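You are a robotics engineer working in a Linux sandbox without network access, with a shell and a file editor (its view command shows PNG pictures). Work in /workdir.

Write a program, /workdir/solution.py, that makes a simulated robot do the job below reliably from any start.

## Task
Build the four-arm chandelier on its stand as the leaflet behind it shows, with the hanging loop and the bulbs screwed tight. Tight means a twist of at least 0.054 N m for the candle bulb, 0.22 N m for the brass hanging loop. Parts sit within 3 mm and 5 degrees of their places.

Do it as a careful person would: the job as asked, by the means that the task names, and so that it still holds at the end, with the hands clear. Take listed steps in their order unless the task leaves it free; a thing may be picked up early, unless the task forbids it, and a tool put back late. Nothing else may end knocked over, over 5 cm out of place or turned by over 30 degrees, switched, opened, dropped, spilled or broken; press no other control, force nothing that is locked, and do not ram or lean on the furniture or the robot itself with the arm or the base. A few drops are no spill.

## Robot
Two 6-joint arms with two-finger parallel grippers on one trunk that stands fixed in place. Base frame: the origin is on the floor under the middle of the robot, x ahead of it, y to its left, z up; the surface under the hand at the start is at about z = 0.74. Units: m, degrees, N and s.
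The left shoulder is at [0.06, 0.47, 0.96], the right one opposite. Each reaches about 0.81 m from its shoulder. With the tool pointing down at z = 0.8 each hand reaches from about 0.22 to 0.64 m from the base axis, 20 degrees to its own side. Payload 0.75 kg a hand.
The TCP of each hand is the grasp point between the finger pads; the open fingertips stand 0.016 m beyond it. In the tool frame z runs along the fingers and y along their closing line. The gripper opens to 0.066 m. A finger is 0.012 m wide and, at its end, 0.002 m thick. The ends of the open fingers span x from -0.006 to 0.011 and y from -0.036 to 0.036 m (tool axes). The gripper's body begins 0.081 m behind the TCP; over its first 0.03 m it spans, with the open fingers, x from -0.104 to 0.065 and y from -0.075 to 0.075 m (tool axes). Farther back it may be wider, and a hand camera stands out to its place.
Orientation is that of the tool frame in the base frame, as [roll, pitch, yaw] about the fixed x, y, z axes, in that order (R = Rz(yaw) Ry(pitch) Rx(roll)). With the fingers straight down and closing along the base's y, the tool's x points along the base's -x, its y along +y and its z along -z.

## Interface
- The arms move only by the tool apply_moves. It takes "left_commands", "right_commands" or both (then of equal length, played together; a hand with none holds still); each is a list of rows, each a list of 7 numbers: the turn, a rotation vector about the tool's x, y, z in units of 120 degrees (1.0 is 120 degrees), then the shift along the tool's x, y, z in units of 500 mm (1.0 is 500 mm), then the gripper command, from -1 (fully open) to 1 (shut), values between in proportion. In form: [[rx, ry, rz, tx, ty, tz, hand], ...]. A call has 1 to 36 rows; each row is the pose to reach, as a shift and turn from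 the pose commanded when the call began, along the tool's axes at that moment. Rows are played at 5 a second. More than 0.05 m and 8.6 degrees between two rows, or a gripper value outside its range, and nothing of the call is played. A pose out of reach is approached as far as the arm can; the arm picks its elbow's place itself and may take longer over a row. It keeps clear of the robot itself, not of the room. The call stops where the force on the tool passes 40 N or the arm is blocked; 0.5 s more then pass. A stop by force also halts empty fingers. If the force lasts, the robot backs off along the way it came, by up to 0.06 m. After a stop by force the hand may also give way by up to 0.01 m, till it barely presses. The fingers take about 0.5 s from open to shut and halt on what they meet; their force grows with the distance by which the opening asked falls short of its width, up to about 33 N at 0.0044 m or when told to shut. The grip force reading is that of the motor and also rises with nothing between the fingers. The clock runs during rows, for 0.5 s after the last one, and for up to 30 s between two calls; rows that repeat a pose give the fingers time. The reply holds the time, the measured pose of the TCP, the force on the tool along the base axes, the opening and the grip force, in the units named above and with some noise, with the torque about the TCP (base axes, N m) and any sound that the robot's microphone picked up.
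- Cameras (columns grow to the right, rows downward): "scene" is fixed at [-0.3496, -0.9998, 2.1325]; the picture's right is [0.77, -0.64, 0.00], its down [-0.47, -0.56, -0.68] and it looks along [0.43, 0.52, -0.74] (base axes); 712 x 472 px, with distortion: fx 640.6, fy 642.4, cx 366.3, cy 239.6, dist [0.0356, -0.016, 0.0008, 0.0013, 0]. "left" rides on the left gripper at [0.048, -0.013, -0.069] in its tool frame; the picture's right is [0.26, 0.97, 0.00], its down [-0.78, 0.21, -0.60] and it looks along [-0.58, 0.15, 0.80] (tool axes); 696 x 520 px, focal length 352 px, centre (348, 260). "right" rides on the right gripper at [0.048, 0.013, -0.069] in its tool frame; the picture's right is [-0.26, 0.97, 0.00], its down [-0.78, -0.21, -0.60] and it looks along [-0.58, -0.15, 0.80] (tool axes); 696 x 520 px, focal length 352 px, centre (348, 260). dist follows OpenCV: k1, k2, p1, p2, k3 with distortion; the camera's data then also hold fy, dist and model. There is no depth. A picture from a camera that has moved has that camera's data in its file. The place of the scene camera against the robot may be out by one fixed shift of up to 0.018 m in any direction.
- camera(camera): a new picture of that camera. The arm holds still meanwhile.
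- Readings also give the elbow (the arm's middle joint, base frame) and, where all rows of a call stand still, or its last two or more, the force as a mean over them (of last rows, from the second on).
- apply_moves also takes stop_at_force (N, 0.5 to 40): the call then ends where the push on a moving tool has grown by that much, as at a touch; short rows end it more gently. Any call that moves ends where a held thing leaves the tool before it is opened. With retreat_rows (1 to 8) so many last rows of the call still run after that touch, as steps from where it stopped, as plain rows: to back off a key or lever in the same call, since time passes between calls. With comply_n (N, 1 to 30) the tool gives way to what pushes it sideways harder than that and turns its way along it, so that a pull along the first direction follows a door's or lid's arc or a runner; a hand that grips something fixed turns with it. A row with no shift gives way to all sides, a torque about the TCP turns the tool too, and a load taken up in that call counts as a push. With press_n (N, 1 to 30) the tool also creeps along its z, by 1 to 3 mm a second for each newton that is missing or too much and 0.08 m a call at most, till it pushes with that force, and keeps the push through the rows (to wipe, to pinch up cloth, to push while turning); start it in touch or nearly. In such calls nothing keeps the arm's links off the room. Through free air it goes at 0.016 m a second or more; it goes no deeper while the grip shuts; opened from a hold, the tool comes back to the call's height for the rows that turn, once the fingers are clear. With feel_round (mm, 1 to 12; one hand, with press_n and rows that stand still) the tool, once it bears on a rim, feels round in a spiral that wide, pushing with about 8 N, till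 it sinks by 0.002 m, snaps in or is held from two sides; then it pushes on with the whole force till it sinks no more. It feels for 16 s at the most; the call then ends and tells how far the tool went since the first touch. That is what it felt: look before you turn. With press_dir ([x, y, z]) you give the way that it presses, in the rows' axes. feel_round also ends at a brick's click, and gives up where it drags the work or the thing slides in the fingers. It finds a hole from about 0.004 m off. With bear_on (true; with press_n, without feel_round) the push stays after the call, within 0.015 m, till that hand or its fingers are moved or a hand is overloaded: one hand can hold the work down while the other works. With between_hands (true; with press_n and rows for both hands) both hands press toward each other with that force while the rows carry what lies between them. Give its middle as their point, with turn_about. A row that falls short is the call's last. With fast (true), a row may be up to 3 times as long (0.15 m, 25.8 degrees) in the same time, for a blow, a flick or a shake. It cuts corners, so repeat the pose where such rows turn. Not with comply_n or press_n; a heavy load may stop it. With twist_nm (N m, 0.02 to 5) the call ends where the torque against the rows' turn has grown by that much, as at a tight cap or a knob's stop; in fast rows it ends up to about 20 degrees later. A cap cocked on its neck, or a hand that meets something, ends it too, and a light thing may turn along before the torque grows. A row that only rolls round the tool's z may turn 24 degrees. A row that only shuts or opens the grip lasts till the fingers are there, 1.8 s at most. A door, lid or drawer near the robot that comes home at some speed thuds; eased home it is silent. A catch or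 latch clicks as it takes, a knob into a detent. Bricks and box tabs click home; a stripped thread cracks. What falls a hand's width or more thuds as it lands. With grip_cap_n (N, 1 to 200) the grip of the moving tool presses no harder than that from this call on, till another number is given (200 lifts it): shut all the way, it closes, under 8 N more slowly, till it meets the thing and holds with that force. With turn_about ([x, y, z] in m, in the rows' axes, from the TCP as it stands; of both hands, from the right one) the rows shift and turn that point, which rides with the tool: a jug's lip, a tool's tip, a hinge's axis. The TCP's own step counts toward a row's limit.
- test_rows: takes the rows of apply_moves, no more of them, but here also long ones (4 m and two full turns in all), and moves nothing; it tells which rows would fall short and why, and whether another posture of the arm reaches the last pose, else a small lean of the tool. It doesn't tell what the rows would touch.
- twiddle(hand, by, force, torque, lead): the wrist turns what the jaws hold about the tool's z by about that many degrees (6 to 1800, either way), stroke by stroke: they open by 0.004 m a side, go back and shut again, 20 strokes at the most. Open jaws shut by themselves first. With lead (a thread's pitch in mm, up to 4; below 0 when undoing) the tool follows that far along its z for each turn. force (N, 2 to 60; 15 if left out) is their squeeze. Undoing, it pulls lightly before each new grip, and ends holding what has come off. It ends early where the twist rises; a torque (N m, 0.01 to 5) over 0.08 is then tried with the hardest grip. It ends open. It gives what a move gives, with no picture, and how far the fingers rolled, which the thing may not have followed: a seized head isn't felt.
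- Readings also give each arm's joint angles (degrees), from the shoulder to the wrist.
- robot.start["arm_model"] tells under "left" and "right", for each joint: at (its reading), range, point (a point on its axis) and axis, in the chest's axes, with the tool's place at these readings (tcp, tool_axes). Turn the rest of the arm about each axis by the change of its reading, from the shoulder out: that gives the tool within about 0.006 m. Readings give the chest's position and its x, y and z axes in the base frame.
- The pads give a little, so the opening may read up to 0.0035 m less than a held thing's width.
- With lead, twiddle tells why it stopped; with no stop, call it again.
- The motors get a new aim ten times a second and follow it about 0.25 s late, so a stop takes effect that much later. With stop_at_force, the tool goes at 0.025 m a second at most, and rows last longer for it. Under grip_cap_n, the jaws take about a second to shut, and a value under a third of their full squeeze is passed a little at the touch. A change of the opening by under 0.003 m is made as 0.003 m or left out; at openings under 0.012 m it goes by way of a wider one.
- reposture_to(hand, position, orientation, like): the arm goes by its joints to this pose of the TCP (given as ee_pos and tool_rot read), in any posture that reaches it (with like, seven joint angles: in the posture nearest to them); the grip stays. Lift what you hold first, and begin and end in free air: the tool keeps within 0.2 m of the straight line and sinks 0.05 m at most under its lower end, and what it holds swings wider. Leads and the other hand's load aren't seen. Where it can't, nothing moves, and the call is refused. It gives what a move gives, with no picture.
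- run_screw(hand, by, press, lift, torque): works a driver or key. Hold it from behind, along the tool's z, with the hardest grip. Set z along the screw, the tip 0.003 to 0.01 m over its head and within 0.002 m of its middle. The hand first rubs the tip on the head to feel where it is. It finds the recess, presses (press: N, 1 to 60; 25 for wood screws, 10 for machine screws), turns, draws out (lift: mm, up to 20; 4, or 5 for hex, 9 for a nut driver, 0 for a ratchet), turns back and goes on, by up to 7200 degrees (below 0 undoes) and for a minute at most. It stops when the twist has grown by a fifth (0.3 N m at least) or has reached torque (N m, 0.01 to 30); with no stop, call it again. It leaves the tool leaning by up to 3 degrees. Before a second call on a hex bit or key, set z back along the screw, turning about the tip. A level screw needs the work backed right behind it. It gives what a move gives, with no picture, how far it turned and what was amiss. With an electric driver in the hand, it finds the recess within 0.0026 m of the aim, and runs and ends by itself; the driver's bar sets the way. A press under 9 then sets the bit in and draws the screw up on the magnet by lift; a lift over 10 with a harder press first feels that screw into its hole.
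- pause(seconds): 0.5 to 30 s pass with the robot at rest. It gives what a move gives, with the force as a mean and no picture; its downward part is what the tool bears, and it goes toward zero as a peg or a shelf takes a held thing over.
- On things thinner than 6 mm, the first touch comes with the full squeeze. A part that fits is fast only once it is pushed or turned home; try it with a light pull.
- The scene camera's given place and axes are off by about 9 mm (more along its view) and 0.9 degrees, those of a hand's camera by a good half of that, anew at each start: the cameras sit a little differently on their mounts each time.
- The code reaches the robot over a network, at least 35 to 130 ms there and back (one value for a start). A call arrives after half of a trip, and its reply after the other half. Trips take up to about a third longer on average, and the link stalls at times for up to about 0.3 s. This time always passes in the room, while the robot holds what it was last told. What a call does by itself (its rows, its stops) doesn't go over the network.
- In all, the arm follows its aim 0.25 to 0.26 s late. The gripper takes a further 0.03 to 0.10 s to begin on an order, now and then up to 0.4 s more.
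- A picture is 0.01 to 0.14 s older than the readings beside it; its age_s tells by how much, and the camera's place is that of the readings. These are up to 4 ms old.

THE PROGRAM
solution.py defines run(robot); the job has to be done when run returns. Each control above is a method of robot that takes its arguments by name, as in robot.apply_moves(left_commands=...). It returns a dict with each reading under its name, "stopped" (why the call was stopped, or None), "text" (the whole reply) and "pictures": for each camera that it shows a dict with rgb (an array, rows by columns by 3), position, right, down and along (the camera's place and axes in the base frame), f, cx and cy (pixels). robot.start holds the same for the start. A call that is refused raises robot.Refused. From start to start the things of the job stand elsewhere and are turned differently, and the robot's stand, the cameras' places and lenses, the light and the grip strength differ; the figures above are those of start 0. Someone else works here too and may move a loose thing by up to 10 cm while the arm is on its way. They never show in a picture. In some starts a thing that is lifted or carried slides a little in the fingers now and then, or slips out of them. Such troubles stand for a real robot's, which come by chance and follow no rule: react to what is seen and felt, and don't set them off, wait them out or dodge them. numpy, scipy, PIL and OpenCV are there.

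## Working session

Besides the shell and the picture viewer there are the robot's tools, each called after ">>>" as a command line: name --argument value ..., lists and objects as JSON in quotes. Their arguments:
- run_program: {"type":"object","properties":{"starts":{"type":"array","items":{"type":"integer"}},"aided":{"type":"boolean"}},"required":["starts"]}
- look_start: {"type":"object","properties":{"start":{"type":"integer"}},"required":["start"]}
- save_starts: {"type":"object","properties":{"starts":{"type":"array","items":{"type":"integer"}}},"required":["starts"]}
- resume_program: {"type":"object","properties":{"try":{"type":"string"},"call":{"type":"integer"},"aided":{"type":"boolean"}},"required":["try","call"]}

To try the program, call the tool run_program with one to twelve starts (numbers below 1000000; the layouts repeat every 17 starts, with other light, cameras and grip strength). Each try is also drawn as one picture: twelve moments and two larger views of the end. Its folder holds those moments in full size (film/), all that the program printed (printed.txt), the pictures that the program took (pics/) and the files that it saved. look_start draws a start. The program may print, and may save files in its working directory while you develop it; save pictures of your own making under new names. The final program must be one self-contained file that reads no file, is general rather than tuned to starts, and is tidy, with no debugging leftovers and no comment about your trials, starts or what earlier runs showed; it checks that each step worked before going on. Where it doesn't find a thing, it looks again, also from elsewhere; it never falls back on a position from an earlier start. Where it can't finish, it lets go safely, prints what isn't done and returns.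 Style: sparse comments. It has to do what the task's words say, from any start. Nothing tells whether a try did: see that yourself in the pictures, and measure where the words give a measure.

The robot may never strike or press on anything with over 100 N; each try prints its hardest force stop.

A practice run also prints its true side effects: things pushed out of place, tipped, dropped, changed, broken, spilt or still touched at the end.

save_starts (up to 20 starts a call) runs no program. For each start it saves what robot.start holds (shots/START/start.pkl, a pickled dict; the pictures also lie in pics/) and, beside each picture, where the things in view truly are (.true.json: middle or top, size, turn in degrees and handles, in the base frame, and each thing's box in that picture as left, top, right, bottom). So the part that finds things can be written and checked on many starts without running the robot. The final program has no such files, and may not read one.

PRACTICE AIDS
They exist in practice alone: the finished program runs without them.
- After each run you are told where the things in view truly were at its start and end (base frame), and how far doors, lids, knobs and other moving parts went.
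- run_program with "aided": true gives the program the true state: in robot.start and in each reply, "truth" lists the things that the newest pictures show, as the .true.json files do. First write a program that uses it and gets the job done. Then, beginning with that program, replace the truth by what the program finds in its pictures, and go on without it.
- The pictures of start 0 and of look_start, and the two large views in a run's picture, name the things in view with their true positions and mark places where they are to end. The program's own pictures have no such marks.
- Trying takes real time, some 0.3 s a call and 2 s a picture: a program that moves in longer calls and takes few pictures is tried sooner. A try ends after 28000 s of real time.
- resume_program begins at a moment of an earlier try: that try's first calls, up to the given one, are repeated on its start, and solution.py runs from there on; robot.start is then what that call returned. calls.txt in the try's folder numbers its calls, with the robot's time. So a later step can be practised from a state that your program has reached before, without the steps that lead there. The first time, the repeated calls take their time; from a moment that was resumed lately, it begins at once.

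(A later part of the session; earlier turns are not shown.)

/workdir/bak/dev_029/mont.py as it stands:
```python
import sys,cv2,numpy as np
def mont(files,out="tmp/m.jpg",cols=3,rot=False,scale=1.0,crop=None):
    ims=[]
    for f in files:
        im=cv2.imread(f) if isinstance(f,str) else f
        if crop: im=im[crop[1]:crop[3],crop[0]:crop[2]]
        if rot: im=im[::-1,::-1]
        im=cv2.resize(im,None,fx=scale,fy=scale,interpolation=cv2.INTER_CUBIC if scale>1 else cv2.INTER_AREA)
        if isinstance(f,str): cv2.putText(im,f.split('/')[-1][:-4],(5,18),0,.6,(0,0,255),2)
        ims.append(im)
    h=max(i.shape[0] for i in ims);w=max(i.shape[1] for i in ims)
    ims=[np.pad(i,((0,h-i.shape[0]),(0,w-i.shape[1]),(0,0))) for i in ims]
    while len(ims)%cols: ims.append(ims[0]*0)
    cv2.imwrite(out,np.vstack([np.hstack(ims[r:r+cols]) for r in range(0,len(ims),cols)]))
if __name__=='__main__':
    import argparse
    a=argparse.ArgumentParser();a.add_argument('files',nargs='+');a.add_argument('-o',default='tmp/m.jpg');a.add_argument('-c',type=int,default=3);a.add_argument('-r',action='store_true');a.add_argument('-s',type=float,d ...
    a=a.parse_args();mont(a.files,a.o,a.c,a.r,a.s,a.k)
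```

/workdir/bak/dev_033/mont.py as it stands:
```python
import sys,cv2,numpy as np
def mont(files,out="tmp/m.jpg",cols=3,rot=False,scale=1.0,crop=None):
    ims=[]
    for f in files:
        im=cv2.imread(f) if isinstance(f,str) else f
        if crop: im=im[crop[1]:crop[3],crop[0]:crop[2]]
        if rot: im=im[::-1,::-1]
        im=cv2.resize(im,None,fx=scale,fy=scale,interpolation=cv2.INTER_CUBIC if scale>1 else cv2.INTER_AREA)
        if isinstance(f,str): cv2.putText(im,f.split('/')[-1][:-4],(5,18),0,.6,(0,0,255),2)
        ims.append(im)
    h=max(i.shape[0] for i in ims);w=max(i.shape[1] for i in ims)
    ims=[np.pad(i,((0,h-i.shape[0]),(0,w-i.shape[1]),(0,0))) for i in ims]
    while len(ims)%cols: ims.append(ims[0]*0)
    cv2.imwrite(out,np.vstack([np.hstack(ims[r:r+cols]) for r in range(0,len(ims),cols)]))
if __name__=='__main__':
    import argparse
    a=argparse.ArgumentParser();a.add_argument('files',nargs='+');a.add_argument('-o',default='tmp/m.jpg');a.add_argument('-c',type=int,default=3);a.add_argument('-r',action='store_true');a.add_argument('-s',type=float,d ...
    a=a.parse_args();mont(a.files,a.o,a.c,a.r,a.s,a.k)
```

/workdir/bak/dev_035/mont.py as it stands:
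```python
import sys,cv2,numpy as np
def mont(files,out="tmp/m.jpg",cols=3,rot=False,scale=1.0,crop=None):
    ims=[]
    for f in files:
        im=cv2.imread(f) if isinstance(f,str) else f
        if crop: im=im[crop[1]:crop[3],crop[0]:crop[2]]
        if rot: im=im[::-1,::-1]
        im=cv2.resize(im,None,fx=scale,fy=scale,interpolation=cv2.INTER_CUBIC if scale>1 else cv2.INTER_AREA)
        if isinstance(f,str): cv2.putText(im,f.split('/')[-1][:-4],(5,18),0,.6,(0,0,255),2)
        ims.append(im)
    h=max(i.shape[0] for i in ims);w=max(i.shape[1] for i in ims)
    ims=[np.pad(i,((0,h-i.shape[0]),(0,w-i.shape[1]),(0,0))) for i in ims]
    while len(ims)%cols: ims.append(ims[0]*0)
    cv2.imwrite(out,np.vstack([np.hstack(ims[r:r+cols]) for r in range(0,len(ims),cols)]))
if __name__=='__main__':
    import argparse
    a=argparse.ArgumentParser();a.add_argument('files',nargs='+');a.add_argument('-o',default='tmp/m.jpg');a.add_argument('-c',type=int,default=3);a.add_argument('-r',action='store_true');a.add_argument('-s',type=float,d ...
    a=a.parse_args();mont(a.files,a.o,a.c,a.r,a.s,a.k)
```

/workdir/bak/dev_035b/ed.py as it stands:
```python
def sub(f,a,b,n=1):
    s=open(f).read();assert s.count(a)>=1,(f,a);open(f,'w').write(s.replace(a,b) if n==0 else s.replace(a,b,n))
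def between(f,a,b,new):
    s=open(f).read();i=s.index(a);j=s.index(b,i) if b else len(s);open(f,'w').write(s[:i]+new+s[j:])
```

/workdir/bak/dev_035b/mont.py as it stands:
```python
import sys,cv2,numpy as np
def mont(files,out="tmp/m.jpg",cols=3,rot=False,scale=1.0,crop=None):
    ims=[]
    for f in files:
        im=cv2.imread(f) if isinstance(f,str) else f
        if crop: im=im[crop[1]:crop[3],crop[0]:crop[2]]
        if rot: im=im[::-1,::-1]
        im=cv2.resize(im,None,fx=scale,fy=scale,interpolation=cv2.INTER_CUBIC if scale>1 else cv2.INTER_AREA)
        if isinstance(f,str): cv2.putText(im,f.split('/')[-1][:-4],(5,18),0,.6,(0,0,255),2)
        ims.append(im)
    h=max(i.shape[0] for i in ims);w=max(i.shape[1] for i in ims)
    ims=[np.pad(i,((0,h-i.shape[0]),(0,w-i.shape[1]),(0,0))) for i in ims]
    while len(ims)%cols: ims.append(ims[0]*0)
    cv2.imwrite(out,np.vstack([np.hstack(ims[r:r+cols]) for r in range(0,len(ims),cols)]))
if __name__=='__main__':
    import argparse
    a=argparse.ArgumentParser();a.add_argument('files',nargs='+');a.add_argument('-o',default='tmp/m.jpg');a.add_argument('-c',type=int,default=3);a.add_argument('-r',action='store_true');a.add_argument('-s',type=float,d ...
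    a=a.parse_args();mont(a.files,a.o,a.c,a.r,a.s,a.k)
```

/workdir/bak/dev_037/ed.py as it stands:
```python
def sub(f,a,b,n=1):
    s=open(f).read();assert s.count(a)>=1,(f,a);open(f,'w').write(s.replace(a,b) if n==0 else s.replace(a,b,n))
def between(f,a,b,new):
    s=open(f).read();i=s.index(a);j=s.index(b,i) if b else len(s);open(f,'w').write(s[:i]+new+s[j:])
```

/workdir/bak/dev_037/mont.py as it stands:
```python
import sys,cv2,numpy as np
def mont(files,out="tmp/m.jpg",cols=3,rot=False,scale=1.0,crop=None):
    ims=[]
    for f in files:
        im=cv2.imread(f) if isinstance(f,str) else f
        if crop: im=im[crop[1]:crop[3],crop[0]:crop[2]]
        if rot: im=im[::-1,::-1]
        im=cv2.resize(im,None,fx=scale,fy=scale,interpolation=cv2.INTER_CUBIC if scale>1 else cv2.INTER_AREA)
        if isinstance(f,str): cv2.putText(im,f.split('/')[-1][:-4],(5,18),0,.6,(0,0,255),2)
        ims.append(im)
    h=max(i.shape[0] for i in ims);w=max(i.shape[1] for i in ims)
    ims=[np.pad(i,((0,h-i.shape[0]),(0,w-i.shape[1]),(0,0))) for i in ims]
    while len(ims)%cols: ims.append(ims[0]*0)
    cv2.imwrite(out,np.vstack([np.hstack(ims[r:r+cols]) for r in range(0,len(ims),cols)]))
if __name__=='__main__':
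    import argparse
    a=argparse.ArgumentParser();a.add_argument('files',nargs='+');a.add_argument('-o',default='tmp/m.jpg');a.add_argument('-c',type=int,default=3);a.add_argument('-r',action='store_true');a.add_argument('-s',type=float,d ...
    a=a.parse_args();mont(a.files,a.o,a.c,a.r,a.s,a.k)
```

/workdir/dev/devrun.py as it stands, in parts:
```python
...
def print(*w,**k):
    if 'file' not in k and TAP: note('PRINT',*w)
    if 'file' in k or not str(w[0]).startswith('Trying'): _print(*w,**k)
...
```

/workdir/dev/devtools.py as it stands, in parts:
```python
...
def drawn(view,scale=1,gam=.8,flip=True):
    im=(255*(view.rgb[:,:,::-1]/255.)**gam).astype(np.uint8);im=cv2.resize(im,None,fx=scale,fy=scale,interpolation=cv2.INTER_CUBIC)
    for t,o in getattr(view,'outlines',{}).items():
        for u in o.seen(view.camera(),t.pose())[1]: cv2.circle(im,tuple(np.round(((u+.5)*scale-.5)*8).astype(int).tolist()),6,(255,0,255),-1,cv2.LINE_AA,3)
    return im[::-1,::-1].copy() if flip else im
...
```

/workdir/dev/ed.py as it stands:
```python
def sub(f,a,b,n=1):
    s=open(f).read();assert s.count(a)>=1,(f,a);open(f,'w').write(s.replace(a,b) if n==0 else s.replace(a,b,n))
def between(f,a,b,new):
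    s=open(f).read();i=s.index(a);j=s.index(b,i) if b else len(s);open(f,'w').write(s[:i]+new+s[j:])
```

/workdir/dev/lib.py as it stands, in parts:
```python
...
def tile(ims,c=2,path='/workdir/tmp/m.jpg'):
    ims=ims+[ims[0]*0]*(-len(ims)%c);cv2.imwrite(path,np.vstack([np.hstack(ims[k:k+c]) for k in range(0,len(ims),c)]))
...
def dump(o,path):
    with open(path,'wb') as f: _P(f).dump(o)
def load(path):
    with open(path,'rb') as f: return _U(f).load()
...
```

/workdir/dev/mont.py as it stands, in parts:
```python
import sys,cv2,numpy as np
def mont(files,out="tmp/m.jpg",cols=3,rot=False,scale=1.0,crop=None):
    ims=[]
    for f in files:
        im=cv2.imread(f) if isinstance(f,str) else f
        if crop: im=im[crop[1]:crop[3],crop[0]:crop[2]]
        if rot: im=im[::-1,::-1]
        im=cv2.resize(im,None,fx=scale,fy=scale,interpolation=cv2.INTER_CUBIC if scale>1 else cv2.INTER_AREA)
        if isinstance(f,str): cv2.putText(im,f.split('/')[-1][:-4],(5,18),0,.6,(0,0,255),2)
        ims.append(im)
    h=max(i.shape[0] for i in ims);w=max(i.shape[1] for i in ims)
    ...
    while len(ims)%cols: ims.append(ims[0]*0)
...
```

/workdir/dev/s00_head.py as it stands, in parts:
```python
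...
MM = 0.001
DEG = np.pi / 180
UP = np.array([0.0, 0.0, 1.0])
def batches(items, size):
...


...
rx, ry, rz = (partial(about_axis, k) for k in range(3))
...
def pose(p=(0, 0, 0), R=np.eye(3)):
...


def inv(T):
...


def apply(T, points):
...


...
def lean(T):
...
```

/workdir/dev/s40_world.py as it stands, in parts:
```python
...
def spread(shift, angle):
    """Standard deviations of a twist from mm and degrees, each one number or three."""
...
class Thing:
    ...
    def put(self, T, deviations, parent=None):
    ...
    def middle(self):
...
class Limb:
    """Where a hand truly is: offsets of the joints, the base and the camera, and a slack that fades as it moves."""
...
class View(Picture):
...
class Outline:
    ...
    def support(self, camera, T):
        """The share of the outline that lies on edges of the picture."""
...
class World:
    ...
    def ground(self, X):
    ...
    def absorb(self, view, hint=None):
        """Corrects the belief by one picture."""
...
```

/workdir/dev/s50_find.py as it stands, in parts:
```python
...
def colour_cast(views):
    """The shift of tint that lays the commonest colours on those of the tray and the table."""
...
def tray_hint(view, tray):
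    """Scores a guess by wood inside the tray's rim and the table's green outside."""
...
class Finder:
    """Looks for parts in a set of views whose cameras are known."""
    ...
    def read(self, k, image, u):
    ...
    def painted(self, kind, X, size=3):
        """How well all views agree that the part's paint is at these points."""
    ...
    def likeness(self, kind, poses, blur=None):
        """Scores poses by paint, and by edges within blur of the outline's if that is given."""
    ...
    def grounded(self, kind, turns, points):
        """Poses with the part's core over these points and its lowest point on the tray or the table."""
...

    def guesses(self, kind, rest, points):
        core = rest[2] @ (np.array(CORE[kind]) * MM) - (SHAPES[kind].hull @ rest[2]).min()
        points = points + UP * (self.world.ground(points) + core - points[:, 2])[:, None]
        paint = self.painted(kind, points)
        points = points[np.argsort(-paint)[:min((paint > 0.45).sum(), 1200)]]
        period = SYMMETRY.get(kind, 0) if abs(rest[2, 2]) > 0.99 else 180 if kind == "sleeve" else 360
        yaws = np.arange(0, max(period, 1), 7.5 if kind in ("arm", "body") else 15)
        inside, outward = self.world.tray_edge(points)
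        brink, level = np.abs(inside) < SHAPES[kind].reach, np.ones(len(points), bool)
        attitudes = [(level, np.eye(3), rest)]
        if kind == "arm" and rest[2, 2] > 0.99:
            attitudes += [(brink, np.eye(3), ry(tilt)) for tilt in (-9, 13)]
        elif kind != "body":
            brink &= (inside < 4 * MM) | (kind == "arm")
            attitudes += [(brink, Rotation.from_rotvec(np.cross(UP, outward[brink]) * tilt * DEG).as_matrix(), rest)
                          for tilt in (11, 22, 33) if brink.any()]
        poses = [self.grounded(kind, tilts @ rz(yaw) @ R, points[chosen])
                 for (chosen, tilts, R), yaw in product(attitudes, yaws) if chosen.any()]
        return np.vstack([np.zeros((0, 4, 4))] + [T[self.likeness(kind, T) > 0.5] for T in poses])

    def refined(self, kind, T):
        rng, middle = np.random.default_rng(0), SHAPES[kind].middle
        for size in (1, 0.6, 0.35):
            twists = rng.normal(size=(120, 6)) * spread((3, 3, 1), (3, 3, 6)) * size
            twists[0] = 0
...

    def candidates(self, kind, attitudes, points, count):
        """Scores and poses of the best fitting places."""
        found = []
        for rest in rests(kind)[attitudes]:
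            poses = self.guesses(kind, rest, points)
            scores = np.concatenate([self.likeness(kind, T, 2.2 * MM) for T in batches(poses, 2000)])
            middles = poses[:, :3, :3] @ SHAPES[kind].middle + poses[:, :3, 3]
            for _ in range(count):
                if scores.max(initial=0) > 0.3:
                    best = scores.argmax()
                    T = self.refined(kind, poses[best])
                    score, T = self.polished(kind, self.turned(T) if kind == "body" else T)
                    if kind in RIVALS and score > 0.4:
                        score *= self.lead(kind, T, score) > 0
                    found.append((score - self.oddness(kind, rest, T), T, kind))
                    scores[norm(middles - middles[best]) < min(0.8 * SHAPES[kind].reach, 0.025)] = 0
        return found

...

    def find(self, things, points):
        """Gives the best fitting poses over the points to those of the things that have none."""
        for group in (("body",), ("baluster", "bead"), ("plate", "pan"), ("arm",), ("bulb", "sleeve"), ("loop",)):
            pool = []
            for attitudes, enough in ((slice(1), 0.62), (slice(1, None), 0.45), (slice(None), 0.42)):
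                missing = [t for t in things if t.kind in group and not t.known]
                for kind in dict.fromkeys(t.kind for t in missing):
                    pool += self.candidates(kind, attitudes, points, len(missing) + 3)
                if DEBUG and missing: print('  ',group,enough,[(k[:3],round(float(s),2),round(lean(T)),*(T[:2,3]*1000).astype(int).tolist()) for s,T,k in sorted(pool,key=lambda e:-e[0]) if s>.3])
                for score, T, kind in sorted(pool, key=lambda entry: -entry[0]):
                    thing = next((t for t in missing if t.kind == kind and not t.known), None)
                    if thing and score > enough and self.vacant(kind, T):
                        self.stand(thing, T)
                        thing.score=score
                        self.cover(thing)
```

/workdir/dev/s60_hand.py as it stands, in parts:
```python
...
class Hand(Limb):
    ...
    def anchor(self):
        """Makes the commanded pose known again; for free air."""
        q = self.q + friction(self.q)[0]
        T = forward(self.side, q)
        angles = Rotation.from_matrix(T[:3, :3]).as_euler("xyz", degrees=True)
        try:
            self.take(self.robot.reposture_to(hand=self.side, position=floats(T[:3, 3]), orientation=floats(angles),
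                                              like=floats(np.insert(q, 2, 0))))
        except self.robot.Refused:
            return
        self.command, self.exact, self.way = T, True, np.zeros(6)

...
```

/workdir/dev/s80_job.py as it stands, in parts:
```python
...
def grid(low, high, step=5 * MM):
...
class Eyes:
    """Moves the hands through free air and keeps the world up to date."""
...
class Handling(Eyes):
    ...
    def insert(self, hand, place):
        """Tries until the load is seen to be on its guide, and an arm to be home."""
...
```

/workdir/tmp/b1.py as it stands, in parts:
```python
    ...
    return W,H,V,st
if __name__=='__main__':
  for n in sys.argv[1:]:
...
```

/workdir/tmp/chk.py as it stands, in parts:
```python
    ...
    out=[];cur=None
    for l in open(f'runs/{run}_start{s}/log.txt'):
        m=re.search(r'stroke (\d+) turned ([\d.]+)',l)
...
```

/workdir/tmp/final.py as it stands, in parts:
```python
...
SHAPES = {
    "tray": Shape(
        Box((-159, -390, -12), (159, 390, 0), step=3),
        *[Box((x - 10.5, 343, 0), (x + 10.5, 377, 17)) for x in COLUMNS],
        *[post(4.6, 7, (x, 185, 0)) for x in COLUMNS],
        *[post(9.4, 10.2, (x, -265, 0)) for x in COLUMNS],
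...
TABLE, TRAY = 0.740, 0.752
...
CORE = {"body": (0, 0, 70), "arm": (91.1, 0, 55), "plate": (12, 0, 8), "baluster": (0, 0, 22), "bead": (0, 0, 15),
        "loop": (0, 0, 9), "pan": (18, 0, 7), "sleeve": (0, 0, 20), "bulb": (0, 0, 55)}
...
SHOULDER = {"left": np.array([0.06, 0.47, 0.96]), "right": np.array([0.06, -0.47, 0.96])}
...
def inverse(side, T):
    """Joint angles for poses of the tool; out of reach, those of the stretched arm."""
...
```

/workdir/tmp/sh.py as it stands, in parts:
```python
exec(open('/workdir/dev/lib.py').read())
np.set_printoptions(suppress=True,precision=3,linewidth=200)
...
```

View /workdir/tmp/m.jpg

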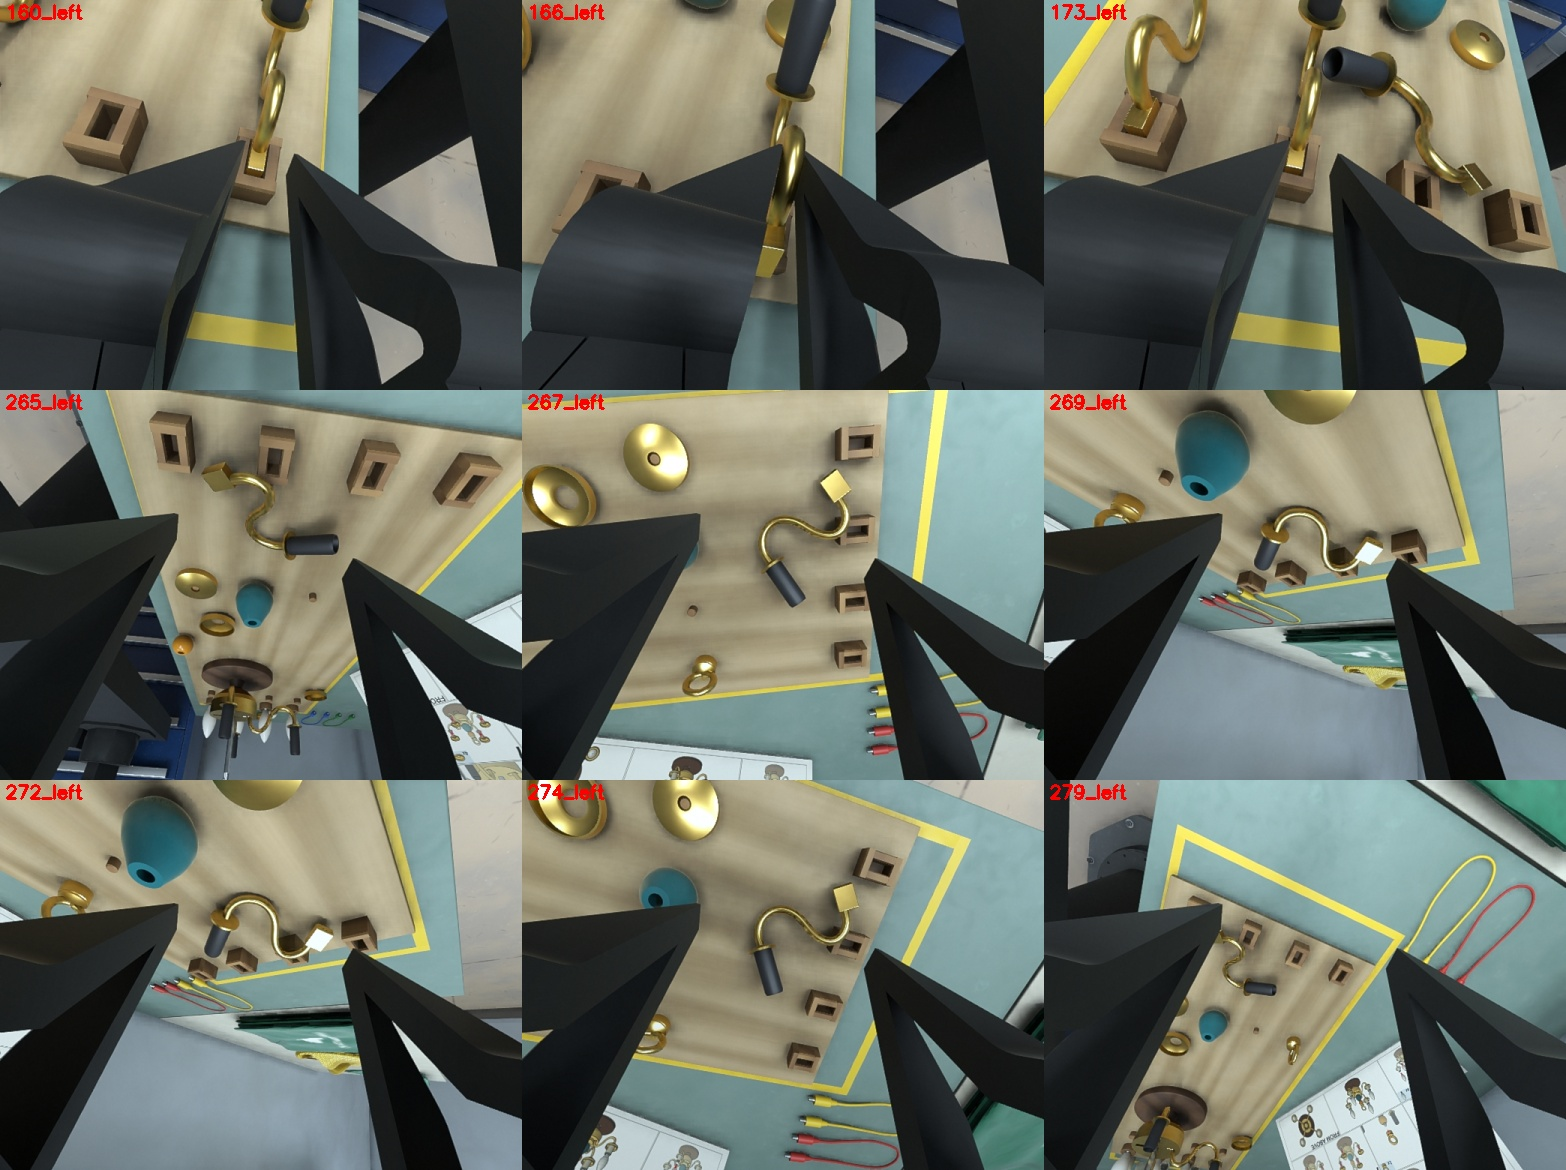

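```bash
cd /workdir && export OMP_NUM_THREADS=1 OPENBLAS_NUM_THREADS=1; cat dev/devtools.py | head -40; cat > tmp/rebuild.py <<'E'
exec(open('/workdir/dev/lib.py').read())
def pics(run,numbers,hands):
    out=[]
    for n in numbers:
        f=glob.glob(f'/workdir/runs/{run}/pics/{n:03d}_*.png')[0];side=f[:-4].split('_')[-1];h=hands[side]
        d=json.load(open(f[:-3]+'json'));d['rgb']=cv2.imread(f)[...,::-1].copy()
        axes=Rotation.from_matrix(np.array([d['right'],d['down'],d['along']]).T).as_matrix()
        v=View(h,d,inverse(side,pose(d['position'],axes)@inv(h.mount)));v.n=n;out.append(v)
    return out
def rebuild(run,numbers):
    e=Eyes.__new__(Eyes);w=e.world=World();e.tray,e.body=w.tray,w.body
    hands={s:Limb(w.belief,s) for s in SHOULDER}
    V=pics(run,numbers,hands);by={h:[v for v in V if v.hand is h] for h in hands.values()}
    ordered=[v for p in zip_longest(*by.values()) for v in p if v]
    w.tray.put(pose((0.48,-0.07,TRAY)),spread((50,40,0.01),(0.001,0.001,1.5)))
    for h in by: h.cast=colour_cast(by[h])
    for v in ordered: w.absorb(v,tray_hint(v,w.tray))
    for v in ordered: w.absorb(v)
    return e,hands,ordered
if __name__=='__main__':
    e,hands,V=rebuild('037_start4007',[279,281,283,285,287,289,292,295,297,299,301,303])
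    t=time.time();e.find(V,apply(e.tray.pose(),grid((-0.21,-0.56),(0.29,0.5))));print(time.time()-t)
    for p in e.world.parts: print(p.kind,p.known,p.middle().round(3) if p.known else '',round(float(lean(p.pose()))),getattr(p,'score',None))
    dump((e.world,hands),'/workdir/tmp/w4007.pkl')
E
python tmp/rebuild.py
```

```text
np.set_printoptions(precision=3,suppress=True,linewidth=200)
U6=np.array([MM]*3+[DEG]*3)
NAMES={'curved brass arm':'arm','amber bead':'bead','brass drip pan':'pan','teal baluster':'baluster','brass clamping plate':'plate','brass chandelier body':'body','ivory candle sleeve':'sleeve'}
def truth_things(truth):
    out=[]
    for t in truth:
        k=NAMES.get(t['name'])
        if not k: continue
        R=rz(t['yaw']);c=np.array(t['centre'])
        p=c-R@[.0485 if k=='arm' else 0,0,0];p[2]=t['foot_top_z'][0]+(.002 if k=='arm' else 0)
        out.append([k,pose(p,R@ry(1 if k=='arm' else 0)@rz(45 if k=='body' else 0))])
    return out
def drawn(view,scale=1,gam=.8,flip=True):
    im=(255*(view.rgb[:,:,::-1]/255.)**gam).astype(np.uint8);im=cv2.resize(im,None,fx=scale,fy=scale,interpolation=cv2.INTER_CUBIC)
    for t,o in getattr(view,'outlines',{}).items():
        for u in o.seen(view.camera(),t.pose())[1]: cv2.circle(im,tuple(np.round(((u+.5)*scale-.5)*8).astype(int).tolist()),6,(255,0,255),-1,cv2.LINE_AA,3)
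    return im[::-1,::-1].copy() if flip else im
def fmt(sup): return ' '.join(f'{t.kind[:3]}{s:.2f}' for t,s in sup.items())
def load_views(path,H):
    import pickle
    L=pickle.load(open(path,'rb'));V=[]
    for n,kw,r in L:
        if n=='camera' and kw['camera'] in H:
            s=kw['camera'];p=dict(r['pictures'][s]);p['rgb']=cv2.imdecode(p['rgb'],1);V.append(View(H[s],p))
        elif 'left_width' in r:
            for s in H:H[s].width=r[s+'_width']
    return V,L[0][2]
106.36741900444031
body True [ 0.383 -0.176  0.849] 0 0.5331812844989166
arm False  0 None
arm False  0 None
arm False  0 None
arm False  0 None
plate False  0 None
baluster True [0.403 0.123 0.777] 1 0.7274563831872384
bead True [ 0.29  -0.03   0.768] 0 0.743730899581165
loop True [0.553 0.119 0.776] 1 0.6653687013253188
pan True [ 0.463 -0.562  0.747] 0 0.8074473720295117
pan True [ 0.373 -0.582  0.747] 0 0.8015792170763996
pan True [0.35  0.036 0.76 ] 0 0.7646156873749151
pan True [ 0.572 -0.261  0.76 ] 0 0.7445624205606424
sleeve True [ 0.351 -0.514  0.76 ] 1 0.8416868163360236
sleeve True [ 0.32  -0.464  0.76 ] 0 0.8285289434496305
sleeve True [ 0.409 -0.494  0.753] 89 0.798079657707643
sleeve True [ 0.493 -0.478  0.754] 94 0.7615323587896842
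bulb True [ 0.315 -0.395  0.801] 1 0.8113650572388303
bulb True [ 0.39  -0.397  0.8  ] 1 0.79967020007217
bulb True [ 0.465 -0.4    0.799] 1 0.7871689425004235
bulb True [ 0.539 -0.402  0.799] 1 0.7609602023740679
```

```bash
cd /workdir/dev && export OMP_NUM_THREADS=1 OPENBLAS_NUM_THREADS=1; cat > _e.py <<'E'
from ed import *
sub('s50_find.py','''    def guesses(self, kind, rest, points):
        core = rest[2] @ (np.array(CORE[kind]) * MM) - (SHAPES[kind].hull @ rest[2]).min()
        points = points + UP * (self.world.ground(points) + core - points[:, 2])[:, None]
        paint = self.painted(kind, points)
        points = points[np.argsort(-paint)[:min((paint > 0.45).sum(), 1200)]]
        period''','''    def cores(self, kind, rest, points):
        """Those of the points over which the part's core may be."""
        core = rest[2] @ (np.array(CORE[kind]) * MM) - (SHAPES[kind].hull @ rest[2]).min()
        points = points + UP * (self.world.ground(points) + core - points[:, 2])[:, None]
        paint = self.painted(kind, points)
        return points[np.argsort(-paint)[:min((paint > 0.45).sum(), 1200)]]

    def propped(self, kind, rest, points):
        """Poses at random slants, for a part that leans on something."""
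        rng, count = np.random.default_rng(0), min(500 * len(points), 60000)
        if not count:
            return []
        tilts = Rotation.from_rotvec(rng.normal(size=(count, 3)) * [1, 1, 0] * 18 * DEG).as_matrix()
        return batches(self.grounded(kind, tilts @ rz(rng.uniform(0, 360, count)) @ rest, rng.choice(points, count)), 2000)

    def resting(self, kind, rest, points):
        """Poses on level ground, or tipped over the tray's edge."""
        period''')
sub('s50_find.py','''        poses = [self.grounded(kind, tilts @ rz(yaw) @ R, points[chosen])
                 for (chosen, tilts, R), yaw in product(attitudes, yaws) if chosen.any()]
        return np.vstack([np.zeros((0, 4, 4))] + [T[self.likeness(kind, T) > 0.5] for T in poses])

    def refined(self, kind, T):
        rng, middle = np.random.default_rng(0), SHAPES[kind].middle
        for size in (1, 0.6, 0.35):
''','''        return [self.grounded(kind, tilts @ rz(yaw) @ R, points[chosen])
                for (chosen, tilts, R), yaw in product(attitudes, yaws) if chosen.any()]

    def refined(self, kind, T, rough=False):
        rng, middle = np.random.default_rng(0), SHAPES[kind].middle
        for size in (2.5, 2, 1.5, 1.2) * rough + (1, 0.6, 0.35):
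''')
sub('s50_find.py','''    def candidates(self, kind, attitudes, points, count):
''','''    def candidates(self, kind, attitudes, guesses, points, count):
''')
sub('s50_find.py','''            poses = self.guesses(kind, rest, points)
''','''            poses = guesses(kind, rest, self.cores(kind, rest, points))
            poses = np.vstack([np.zeros((0, 4, 4))] + [T[self.likeness(kind, T) > 0.5] for T in poses])
''')
sub('s50_find.py','''                    T = self.refined(kind, poses[best])
''','''                    T = self.refined(kind, poses[best], guesses == self.propped)
''')
sub('s50_find.py','''    def find(self, things, points):
        """Gives the best fitting poses over the points to those of the things that have none."""
''','''    def find(self, things, points, slanted=()):
        """Gives the best fitting poses over the points to the things that have none; some kinds may be propped up."""
        rounds = [(slice(1), self.resting, 0.62), (slice(1, None), self.resting, 0.45), (slice(None), self.resting, 0.42),
                  (slice(None), self.propped, 0.42)]
''')
sub('s50_find.py','''            for attitudes, enough in ((slice(1), 0.62), (slice(1, None), 0.45), (slice(None), 0.42)):
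''','''            for attitudes, guesses, enough in rounds:
''')
sub('s50_find.py','''                    pool += self.candidates(kind, attitudes, points, len(missing) + 3)
''','''                    if guesses == self.resting or kind in slanted:
                        pool += self.candidates(kind, attitudes, guesses, points, len(missing) + 3)
''')
E
python _e.py; rm _e.py; cd ..; cat > tmp/t1.py <<'E'
exec(open('/workdir/tmp/rebuild.py').read().split("if __name__")[0])
DEBUG=True
for nums in ([265,267,269],[272,274,276],[279,281,283,285,287,289],[307,309,311,313,315,317]):
    w,hands=load('/workdir/tmp/w4007.pkl')
    V=pics('037_start4007',nums,hands)
    for v in V*2: w.absorb(v)
    arm=w.parts[1];t=time.time()
    Finder(w,V).find([arm],np.array([0.4,0.24,0.77])+grid((-.12,-.12),(.12,.12)),['arm'])
    print(nums,arm.known,arm.middle().round(3),lean(arm.pose()),getattr(arm,'score',0),time.time()-t)
    if arm.known:
        for v in V: w.absorb(v)
        tile([drawn(v) for v in V[:3]],3,f'/workdir/tmp/m{nums[0]}.jpg');print([round(v.support.get(arm,0),2) for v in V])
E
python tmp/t1.py
```

```text
   ('arm',) 0.62 []
   ('arm',) 0.45 []
   ('arm',) 0.42 []
   ('arm',) 0.42 [('arm', 0.54, 69, 354, 272)]
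[265, 267, 269] True [0.414 0.252 0.772] 69.27005853169617 0.5391117375365897 11.077630519866943
[np.float64(0.81), np.float64(0.82), np.float64(0.68)]
   ('arm',) 0.62 []
   ('arm',) 0.45 [('arm', 0.31, 94, 354, 272)]
   ('arm',) 0.42 [('arm', 0.31, 94, 354, 272), ('arm', 0.31, 94, 354, 272)]
   ('arm',) 0.42 [('arm', 0.48, 70, 355, 273), ('arm', 0.31, 94, 354, 272), ('arm', 0.31, 94, 354, 272)]
[272, 274, 276] True [0.414 0.253 0.77 ] 69.65730504204433 0.4834375913187861 10.856572389602661
[np.float64(0.75), np.float64(0.7), np.float64(0.77)]
   ('arm',) 0.62 []
   ('arm',) 0.45 [('arm', 0.37, 94, 356, 273)]
   ('arm',) 0.42 [('arm', 0.37, 94, 356, 273), ('arm', 0.37, 94, 356, 273)]
   ('arm',) 0.42 [('arm', 0.53, 69, 354, 271), ('arm', 0.37, 94, 356, 273), ('arm', 0.37, 94, 356, 273)]
[279, 281, 283, 285, 287, 289] True [0.414 0.251 0.773] 68.61218666505839 0.5313539121516782 12.910166501998901
[np.float64(0.76), np.float64(0.73), np.float64(0.74), np.float64(0.7), np.float64(0.89), np.float64(0.65)]
   ('arm',) 0.62 []
   ('arm',) 0.45 []
   ('arm',) 0.42 []
   ('arm',) 0.42 [('arm', 0.47, 69, 354, 272)]
[307, 309, 311, 313, 315, 317] True [0.414 0.252 0.772] 69.39951102062125 0.46779047560558923 11.371659755706787
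[np.float64(0.76), np.float64(0.78), np.float64(0.87), np.float64(0.74), 0, np.float64(0.72)]
```

```bash
cd /workdir && cat > tmp/ends.py <<'E'
import sys,glob,cv2,numpy as np,json
sys.path.insert(0,'dev')
from mont import mont
run=sys.argv[1];ims=[]
for s in sys.argv[2:]:
    d=f'runs/{run}_start{s}'
    c=json.load(open(d+'/pics/000_scene.json'));im=cv2.imread(sorted(glob.glob(d+'/film/*.png'))[-1])
    X=np.array([0.38,-0.17,0.88])-c['position'];k=im.shape[1]/(2*c['cx'])
    H,W=cv2.imread(d+'/pics/000_scene.png').shape[:2];k=im.shape[1]/W
    z=X@c['along'];u=(X@c['right']/z*c['f']+c['cx'])*k;v=(X@c['down']/z*c['f']+c['cy'])*k;r=int(0.23/z*c['f']*k)
    im=np.pad(im,((r,r),(r,r),(0,0)))[int(v):int(v)+2*r,int(u):int(u)+2*r]
    im=cv2.resize(im,(390,390),interpolation=cv2.INTER_CUBIC);cv2.putText(im,s,(5,20),0,.7,(0,0,255),2);ims.append(im)
mont(ims,cols=4)
E
python tmp/ends.py 037 4002 4003 4004 4005 4006 4008 4009 4010 4011 4012 4013
```

```text
(no output)
```

View /workdir/tmp/m.jpg

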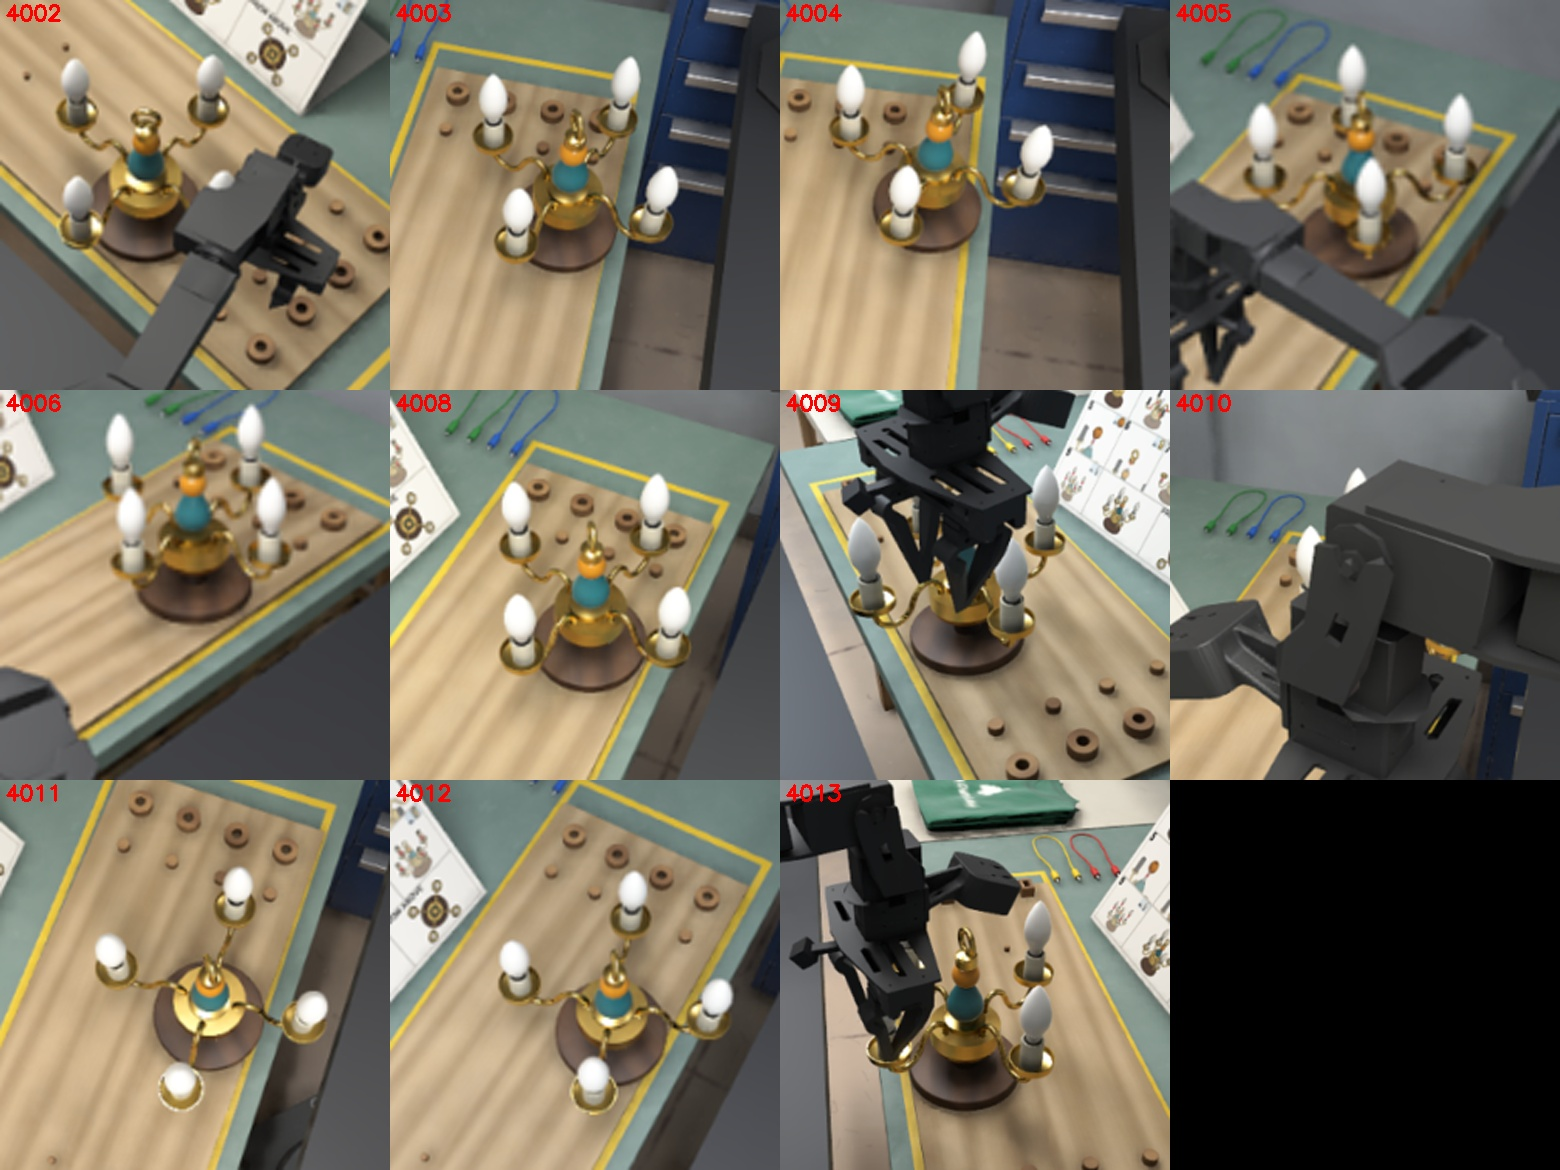

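```bash
cd /workdir && F=""; for s in 4002 4009 4010 4013; do d=runs/037_start$s/pics; L=($(ls $d/*.png | xargs -n1 basename | sort -n)); n=${#L[@]}; F="$F $d/${L[n-3]} $d/${L[n-1]}"; done; python dev/mont.py $F -c 4 -s 0.6 -r; echo $F; sed -n 1,200p dev/fake.py | cut -c1-220 | head -75
```

```text
runs/037_start4002/pics/878_right.png runs/037_start4002/pics/911_right.png runs/037_start4009/pics/879_right.png runs/037_start4009/pics/910_right.png runs/037_start4010/pics/866_right.png runs/037_start4010/pics/896_right.png runs/037_start4013/pics/1007_right.png runs/037_start4013/pics/1052_right.png
"""kinematic fake: planner test"""
exec(open('/workdir/dev/lib.py').read())
import traceback
def fm(w):
    if isinstance(w,np.ndarray): return str((w/U6).round(1) if w.shape==(6,) else w.round(3))
    return f'{w:.3f}' if isinstance(w,float) else str(w)
def friction(q): return np.zeros(6),np.zeros(6)
def _look(h): J.looks+=1
Hand.look=_look
class Fake:
    class Refused(Exception): pass
    def __init__(s):
        s.T={'left':upright('left',np.array([.34,.08,1.0])),'right':upright('right',np.array([.32,-.27,1.1]))};s.w={'left':OPEN,'right':OPEN};s.t=0;s.n=0;s.start=s.reply();s.grip={'left':0,'right':0};s.turned=0;s.mingap=
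    def reply(s,stopped=None,tw=0):
        r={'stopped':stopped,'text':'','t':s.t}
        for k,T in s.T.items():
            r[k+'_ee_pos']=T[:3,3];r[k+'_tool_rot']=Rotation.from_matrix(T[:3,:3]).as_euler('xyz',degrees=True);r[k+'_width']=s.w[k];r[k+'_wrist_torque']=-T[:3,2]*tw
        return r
    def reposture_to(s,hand,position,orientation,like): s.t+=.8;return s.reply()
    def apply_moves(s,**kw):
        side='left' if 'left_commands' in kw else 'right';rows=np.array(kw[side+'_commands']);T0=s.T[side];s.t+=len(rows)*.2+.6;s.n+=1
        for r in rows:
            s.T[side]=T0@pose(r[3:6]*.5,turn(r[:3]*120*DEG));q=inverse(side,s.T[side])
            if norm(forward(side,q)[:3,3]-s.T[side][:3,3])>1e-4 or (q<JOINTS[0]-6).any() or (q>JOINTS[1]+5).any(): print('   !! range',side,q.round(1))
        s.w[side]=max((1-rows[-1,6])/2*OPEN,s.grip[side]-.0015)
        if 'twist_nm' in kw:
            s.turned+=len(rows)*(20 if len(rows)<18 else 10)
            if s.turned>900: s.turned=0;s.tw=True
        tw=.5*getattr(s,'tw',0)
        if rows[-1,6]<.9: s.tw=False
        return s.reply(tw=tw)
class FakeJob(Job):
    def __init__(s,robot,L):
        super().__init__(robot);s.L=L;s.robot=robot;s.looks=0
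        for h in s.hands: h.command=robot.T[h.side]
        s.world.spot=lambda *a,**k:1.;s.world.absorb=lambda *a:None
    def survey(s,jitter=0):
        if s.tray.known: return
        s.tray.put(s.L['tray'],spread(1,1));s.world.leaflet=s.L['leaflet']
        for k,T in s.L['parts']:
            if k=='pan' and lean(T)>150 and not os.environ.get('FLIP'): T=pose((*T[:2,3],TRAY))
            if k=='arm' and os.environ.get('TIP') and abs((inv(s.L['tray'])@T)[1,3]-.36)+min(abs((inv(s.L['tray'])@T)[0,3]-x*MM) for x in COLUMNS)>.012:
                R=rz(heading(T[:,0]))@rests('arm')[int(os.environ['TIP'])];T=pose(T[:3,3]+[0,-.1,0],R);X=apply(T,SHAPES[k].hull);T[2,3]+=(s.world.ground(X)-X[:,2]).max();print('tipped',T[:3,3],T[:3,0],T[:3,2])
            t=next(p for p in s.world.parts if p.kind==k and not p.known);Finder.stand(s,t,T)
        for t in s.world.parts:
            if not t.known: t.put(pose((.33,.02,TRAY)),spread(1,1))
        s.robot.t+=45
    def seek(s,kinds,n):
        for p in s.world.parts:
            if not p.known:
                p.known=True;s.robot.t+=9
                if p is s.body: p.value=p.value@pose(R=rz(heading(p.value[:3,3]-SHOULDER['right'])+float(os.environ.get('YAW',45))+s.rng.normal()*12))
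    def locate(s,view): return True
    def identify(s,*a): pass
    def grasp(s,hand,part,G,width):
        s.robot.grip[hand.side]=width;super().grasp(hand,part,G,width)
    def put(s,hand,place,twin,drop):
        if not place.final: note('   SPOT',hand.load.kind,place.pose()[:3,3]);s.relays+=1
        P=place.pose()@twin@inv(hand.load.value);note('   put slope',round(float(lean(P@pose(R=DOWN)))),hand.load.kind,hand.side,'drop',drop,'q',hand.joints_for(P).round().tolist())
        return super().put(hand,place,twin,drop)
    def travel(s,hand,T):
        if not hand.partner.load and T is not s.home[hand]: s.park(hand.partner)
        room=s.room(hand,partner=True);p=room.route(hand.joints_for(T))
        if p is None: note('   NO ROUTE');return super().travel(hand,T)
        g=room.gap(*hand.balls(np.vstack([hand.q,p]),max(hand.width,hand.asked),hand.load))
        if g.min()<.003: note('   tight route',g[0],g.min(),g[-1])
        if len(p)>30: note('   long route',len(p))
        if not hand.exact: hand.anchor()
        hand.follow(p)
    relays=0
    def fetch(s,parts,seats,hands=None):
        ok=super().fetch(parts,seats,hands)
        if not ok and os.environ.get('WHY'):
            for part in parts:
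                holds,widths=grips(part.kind);print('WHY',part.kind,part.middle().round(3),'axis',part.pose()[:3,2].round(2),'x',part.pose()[:3,0].round(2))
```

View /workdir/tmp/m.jpg

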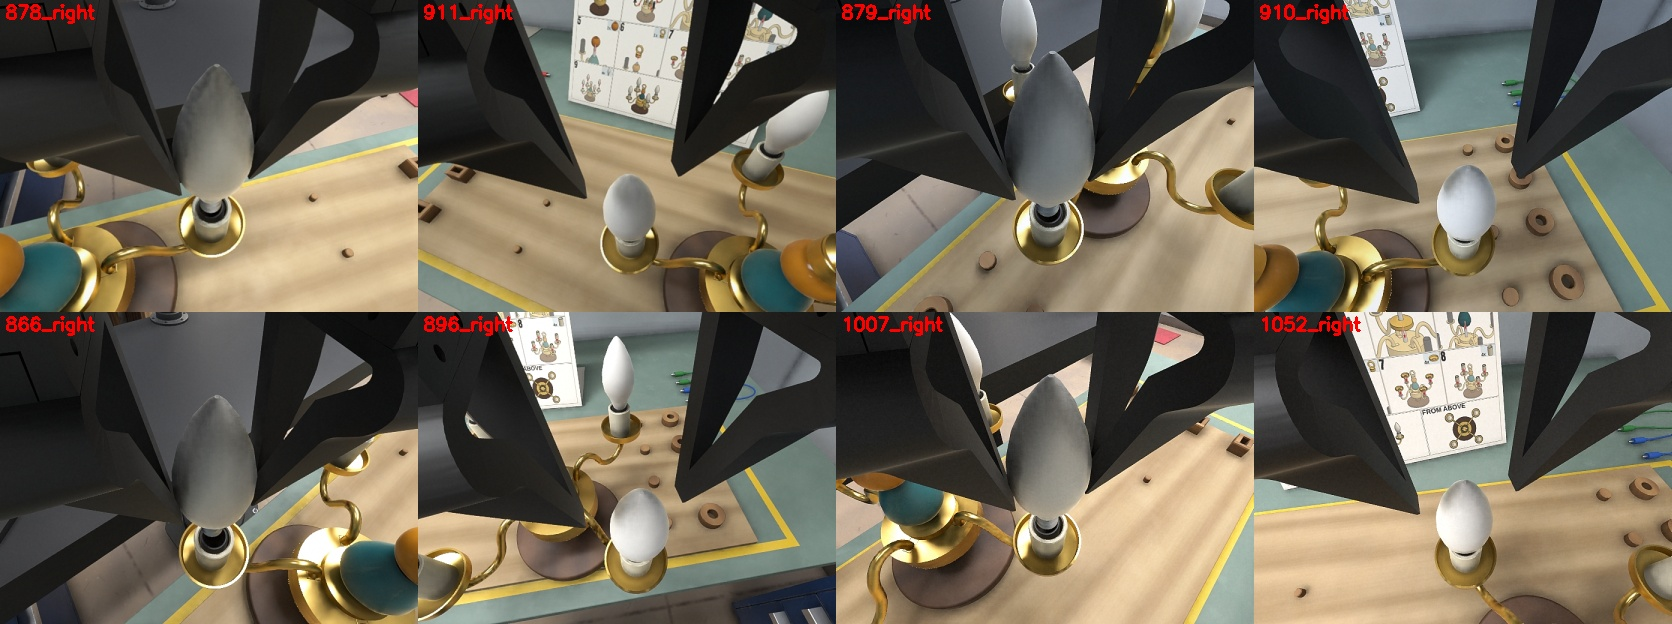

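```bash
cd /workdir && sed -n 76,200p dev/fake.py | cut -c1-220; cat tmp/all.sh
```

```text
                for hand in s.hands:
                    room=s.room(hand,snug=[part]);T=levelled(part.kind,part.pose())
                    a=room.takes(part.kind,holds,widths,T,False)[0].min(1);b=room.takes(part.kind,holds,widths,T)[0].min(1)
                    c=s.room(hand,without=s.world.parts,snug=[]).takes(part.kind,holds,widths,T)[0].min(1)
                    print(' ',hand.side,'ik',{k:round(float(v),1) for k,v in enumerate(a) if np.isfinite(v)},'\n   bare',{k:round(float(v),1) for k,v in enumerate(c) if np.isfinite(v)},'\n   all',{k:round(float(v),1) for
                    if hand is s.right or part.kind=='arm':
                        a=room.takes(part.kind,holds,widths,T,False)[0];c=s.room(hand,without=s.world.parts,snug=[]).takes(part.kind,holds,widths,T)[0]
                        for o in s.world.parts:
                            d=s.room(hand,without=[x for x in s.world.parts if x is not o],snug=[part]).takes(part.kind,holds,widths,T)[0]
                            if np.isfinite(d).sum()<np.isfinite(c).sum(): print('   blocker',o.kind,o.middle().round(3),np.isfinite(c).sum(),'->',np.isfinite(d).sum())
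                    if seats and hand is s.right: print('   direct',{k:round(float(v),1) for k,v in enumerate(s.direct(hand,part,holds,widths,seats)[0]) if np.isfinite(v)})
            raise RuntimeError
        return ok
def note(*w):
    if w[0] in QUIET: return
    print(f'[{R.t:4.0f} {time.process_time()-t0:5.1f}]',*map(fm,w))
QUIET=('     settle','sunk','watch','shut','grasp','probe','down','rests','stroke','  step')
for n in sys.argv[1:]:
    print('=== layout',n);t0=time.process_time()
    R=Fake();J=FakeJob(R,pickle.load(open(f'/workdir/tmp/lay{n}.pkl','rb')))
    if os.environ.get('ARMS'): SEATS_=dict(SEATS);J.assemble=lambda:[J.persist(partial(J.mount,'arm'),lambda:J.count('arm')>c,10) for c in range(4)]
    try: J.prepare();J.assemble()
    except Exception: traceback.print_exc(file=sys.stdout)
    J.finish();print('SUMMARY',n,'fitted',len(J.fitted),'sim',round(R.t),'calls',R.n,'looks',J.looks,'relays',J.relays,'cpu',round(time.process_time()-t0))
export OMP_NUM_THREADS=1 OPENBLAS_NUM_THREADS=1
python dev/fake.py 0 1 2 3 4 5 > tmp/o1.txt 2>&1 &
python dev/fake.py 6 7 9 13 14 15 > tmp/o2.txt 2>&1; wait
cat tmp/o1.txt tmp/o2.txt | grep -E "SUMMARY|SPOT bulb|Trying|!!|tight route|Error|File|swing|Not done|NO ROUTE|WHY|blocker" | cut -c1-120 | uniq | head -${1:-70}
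```

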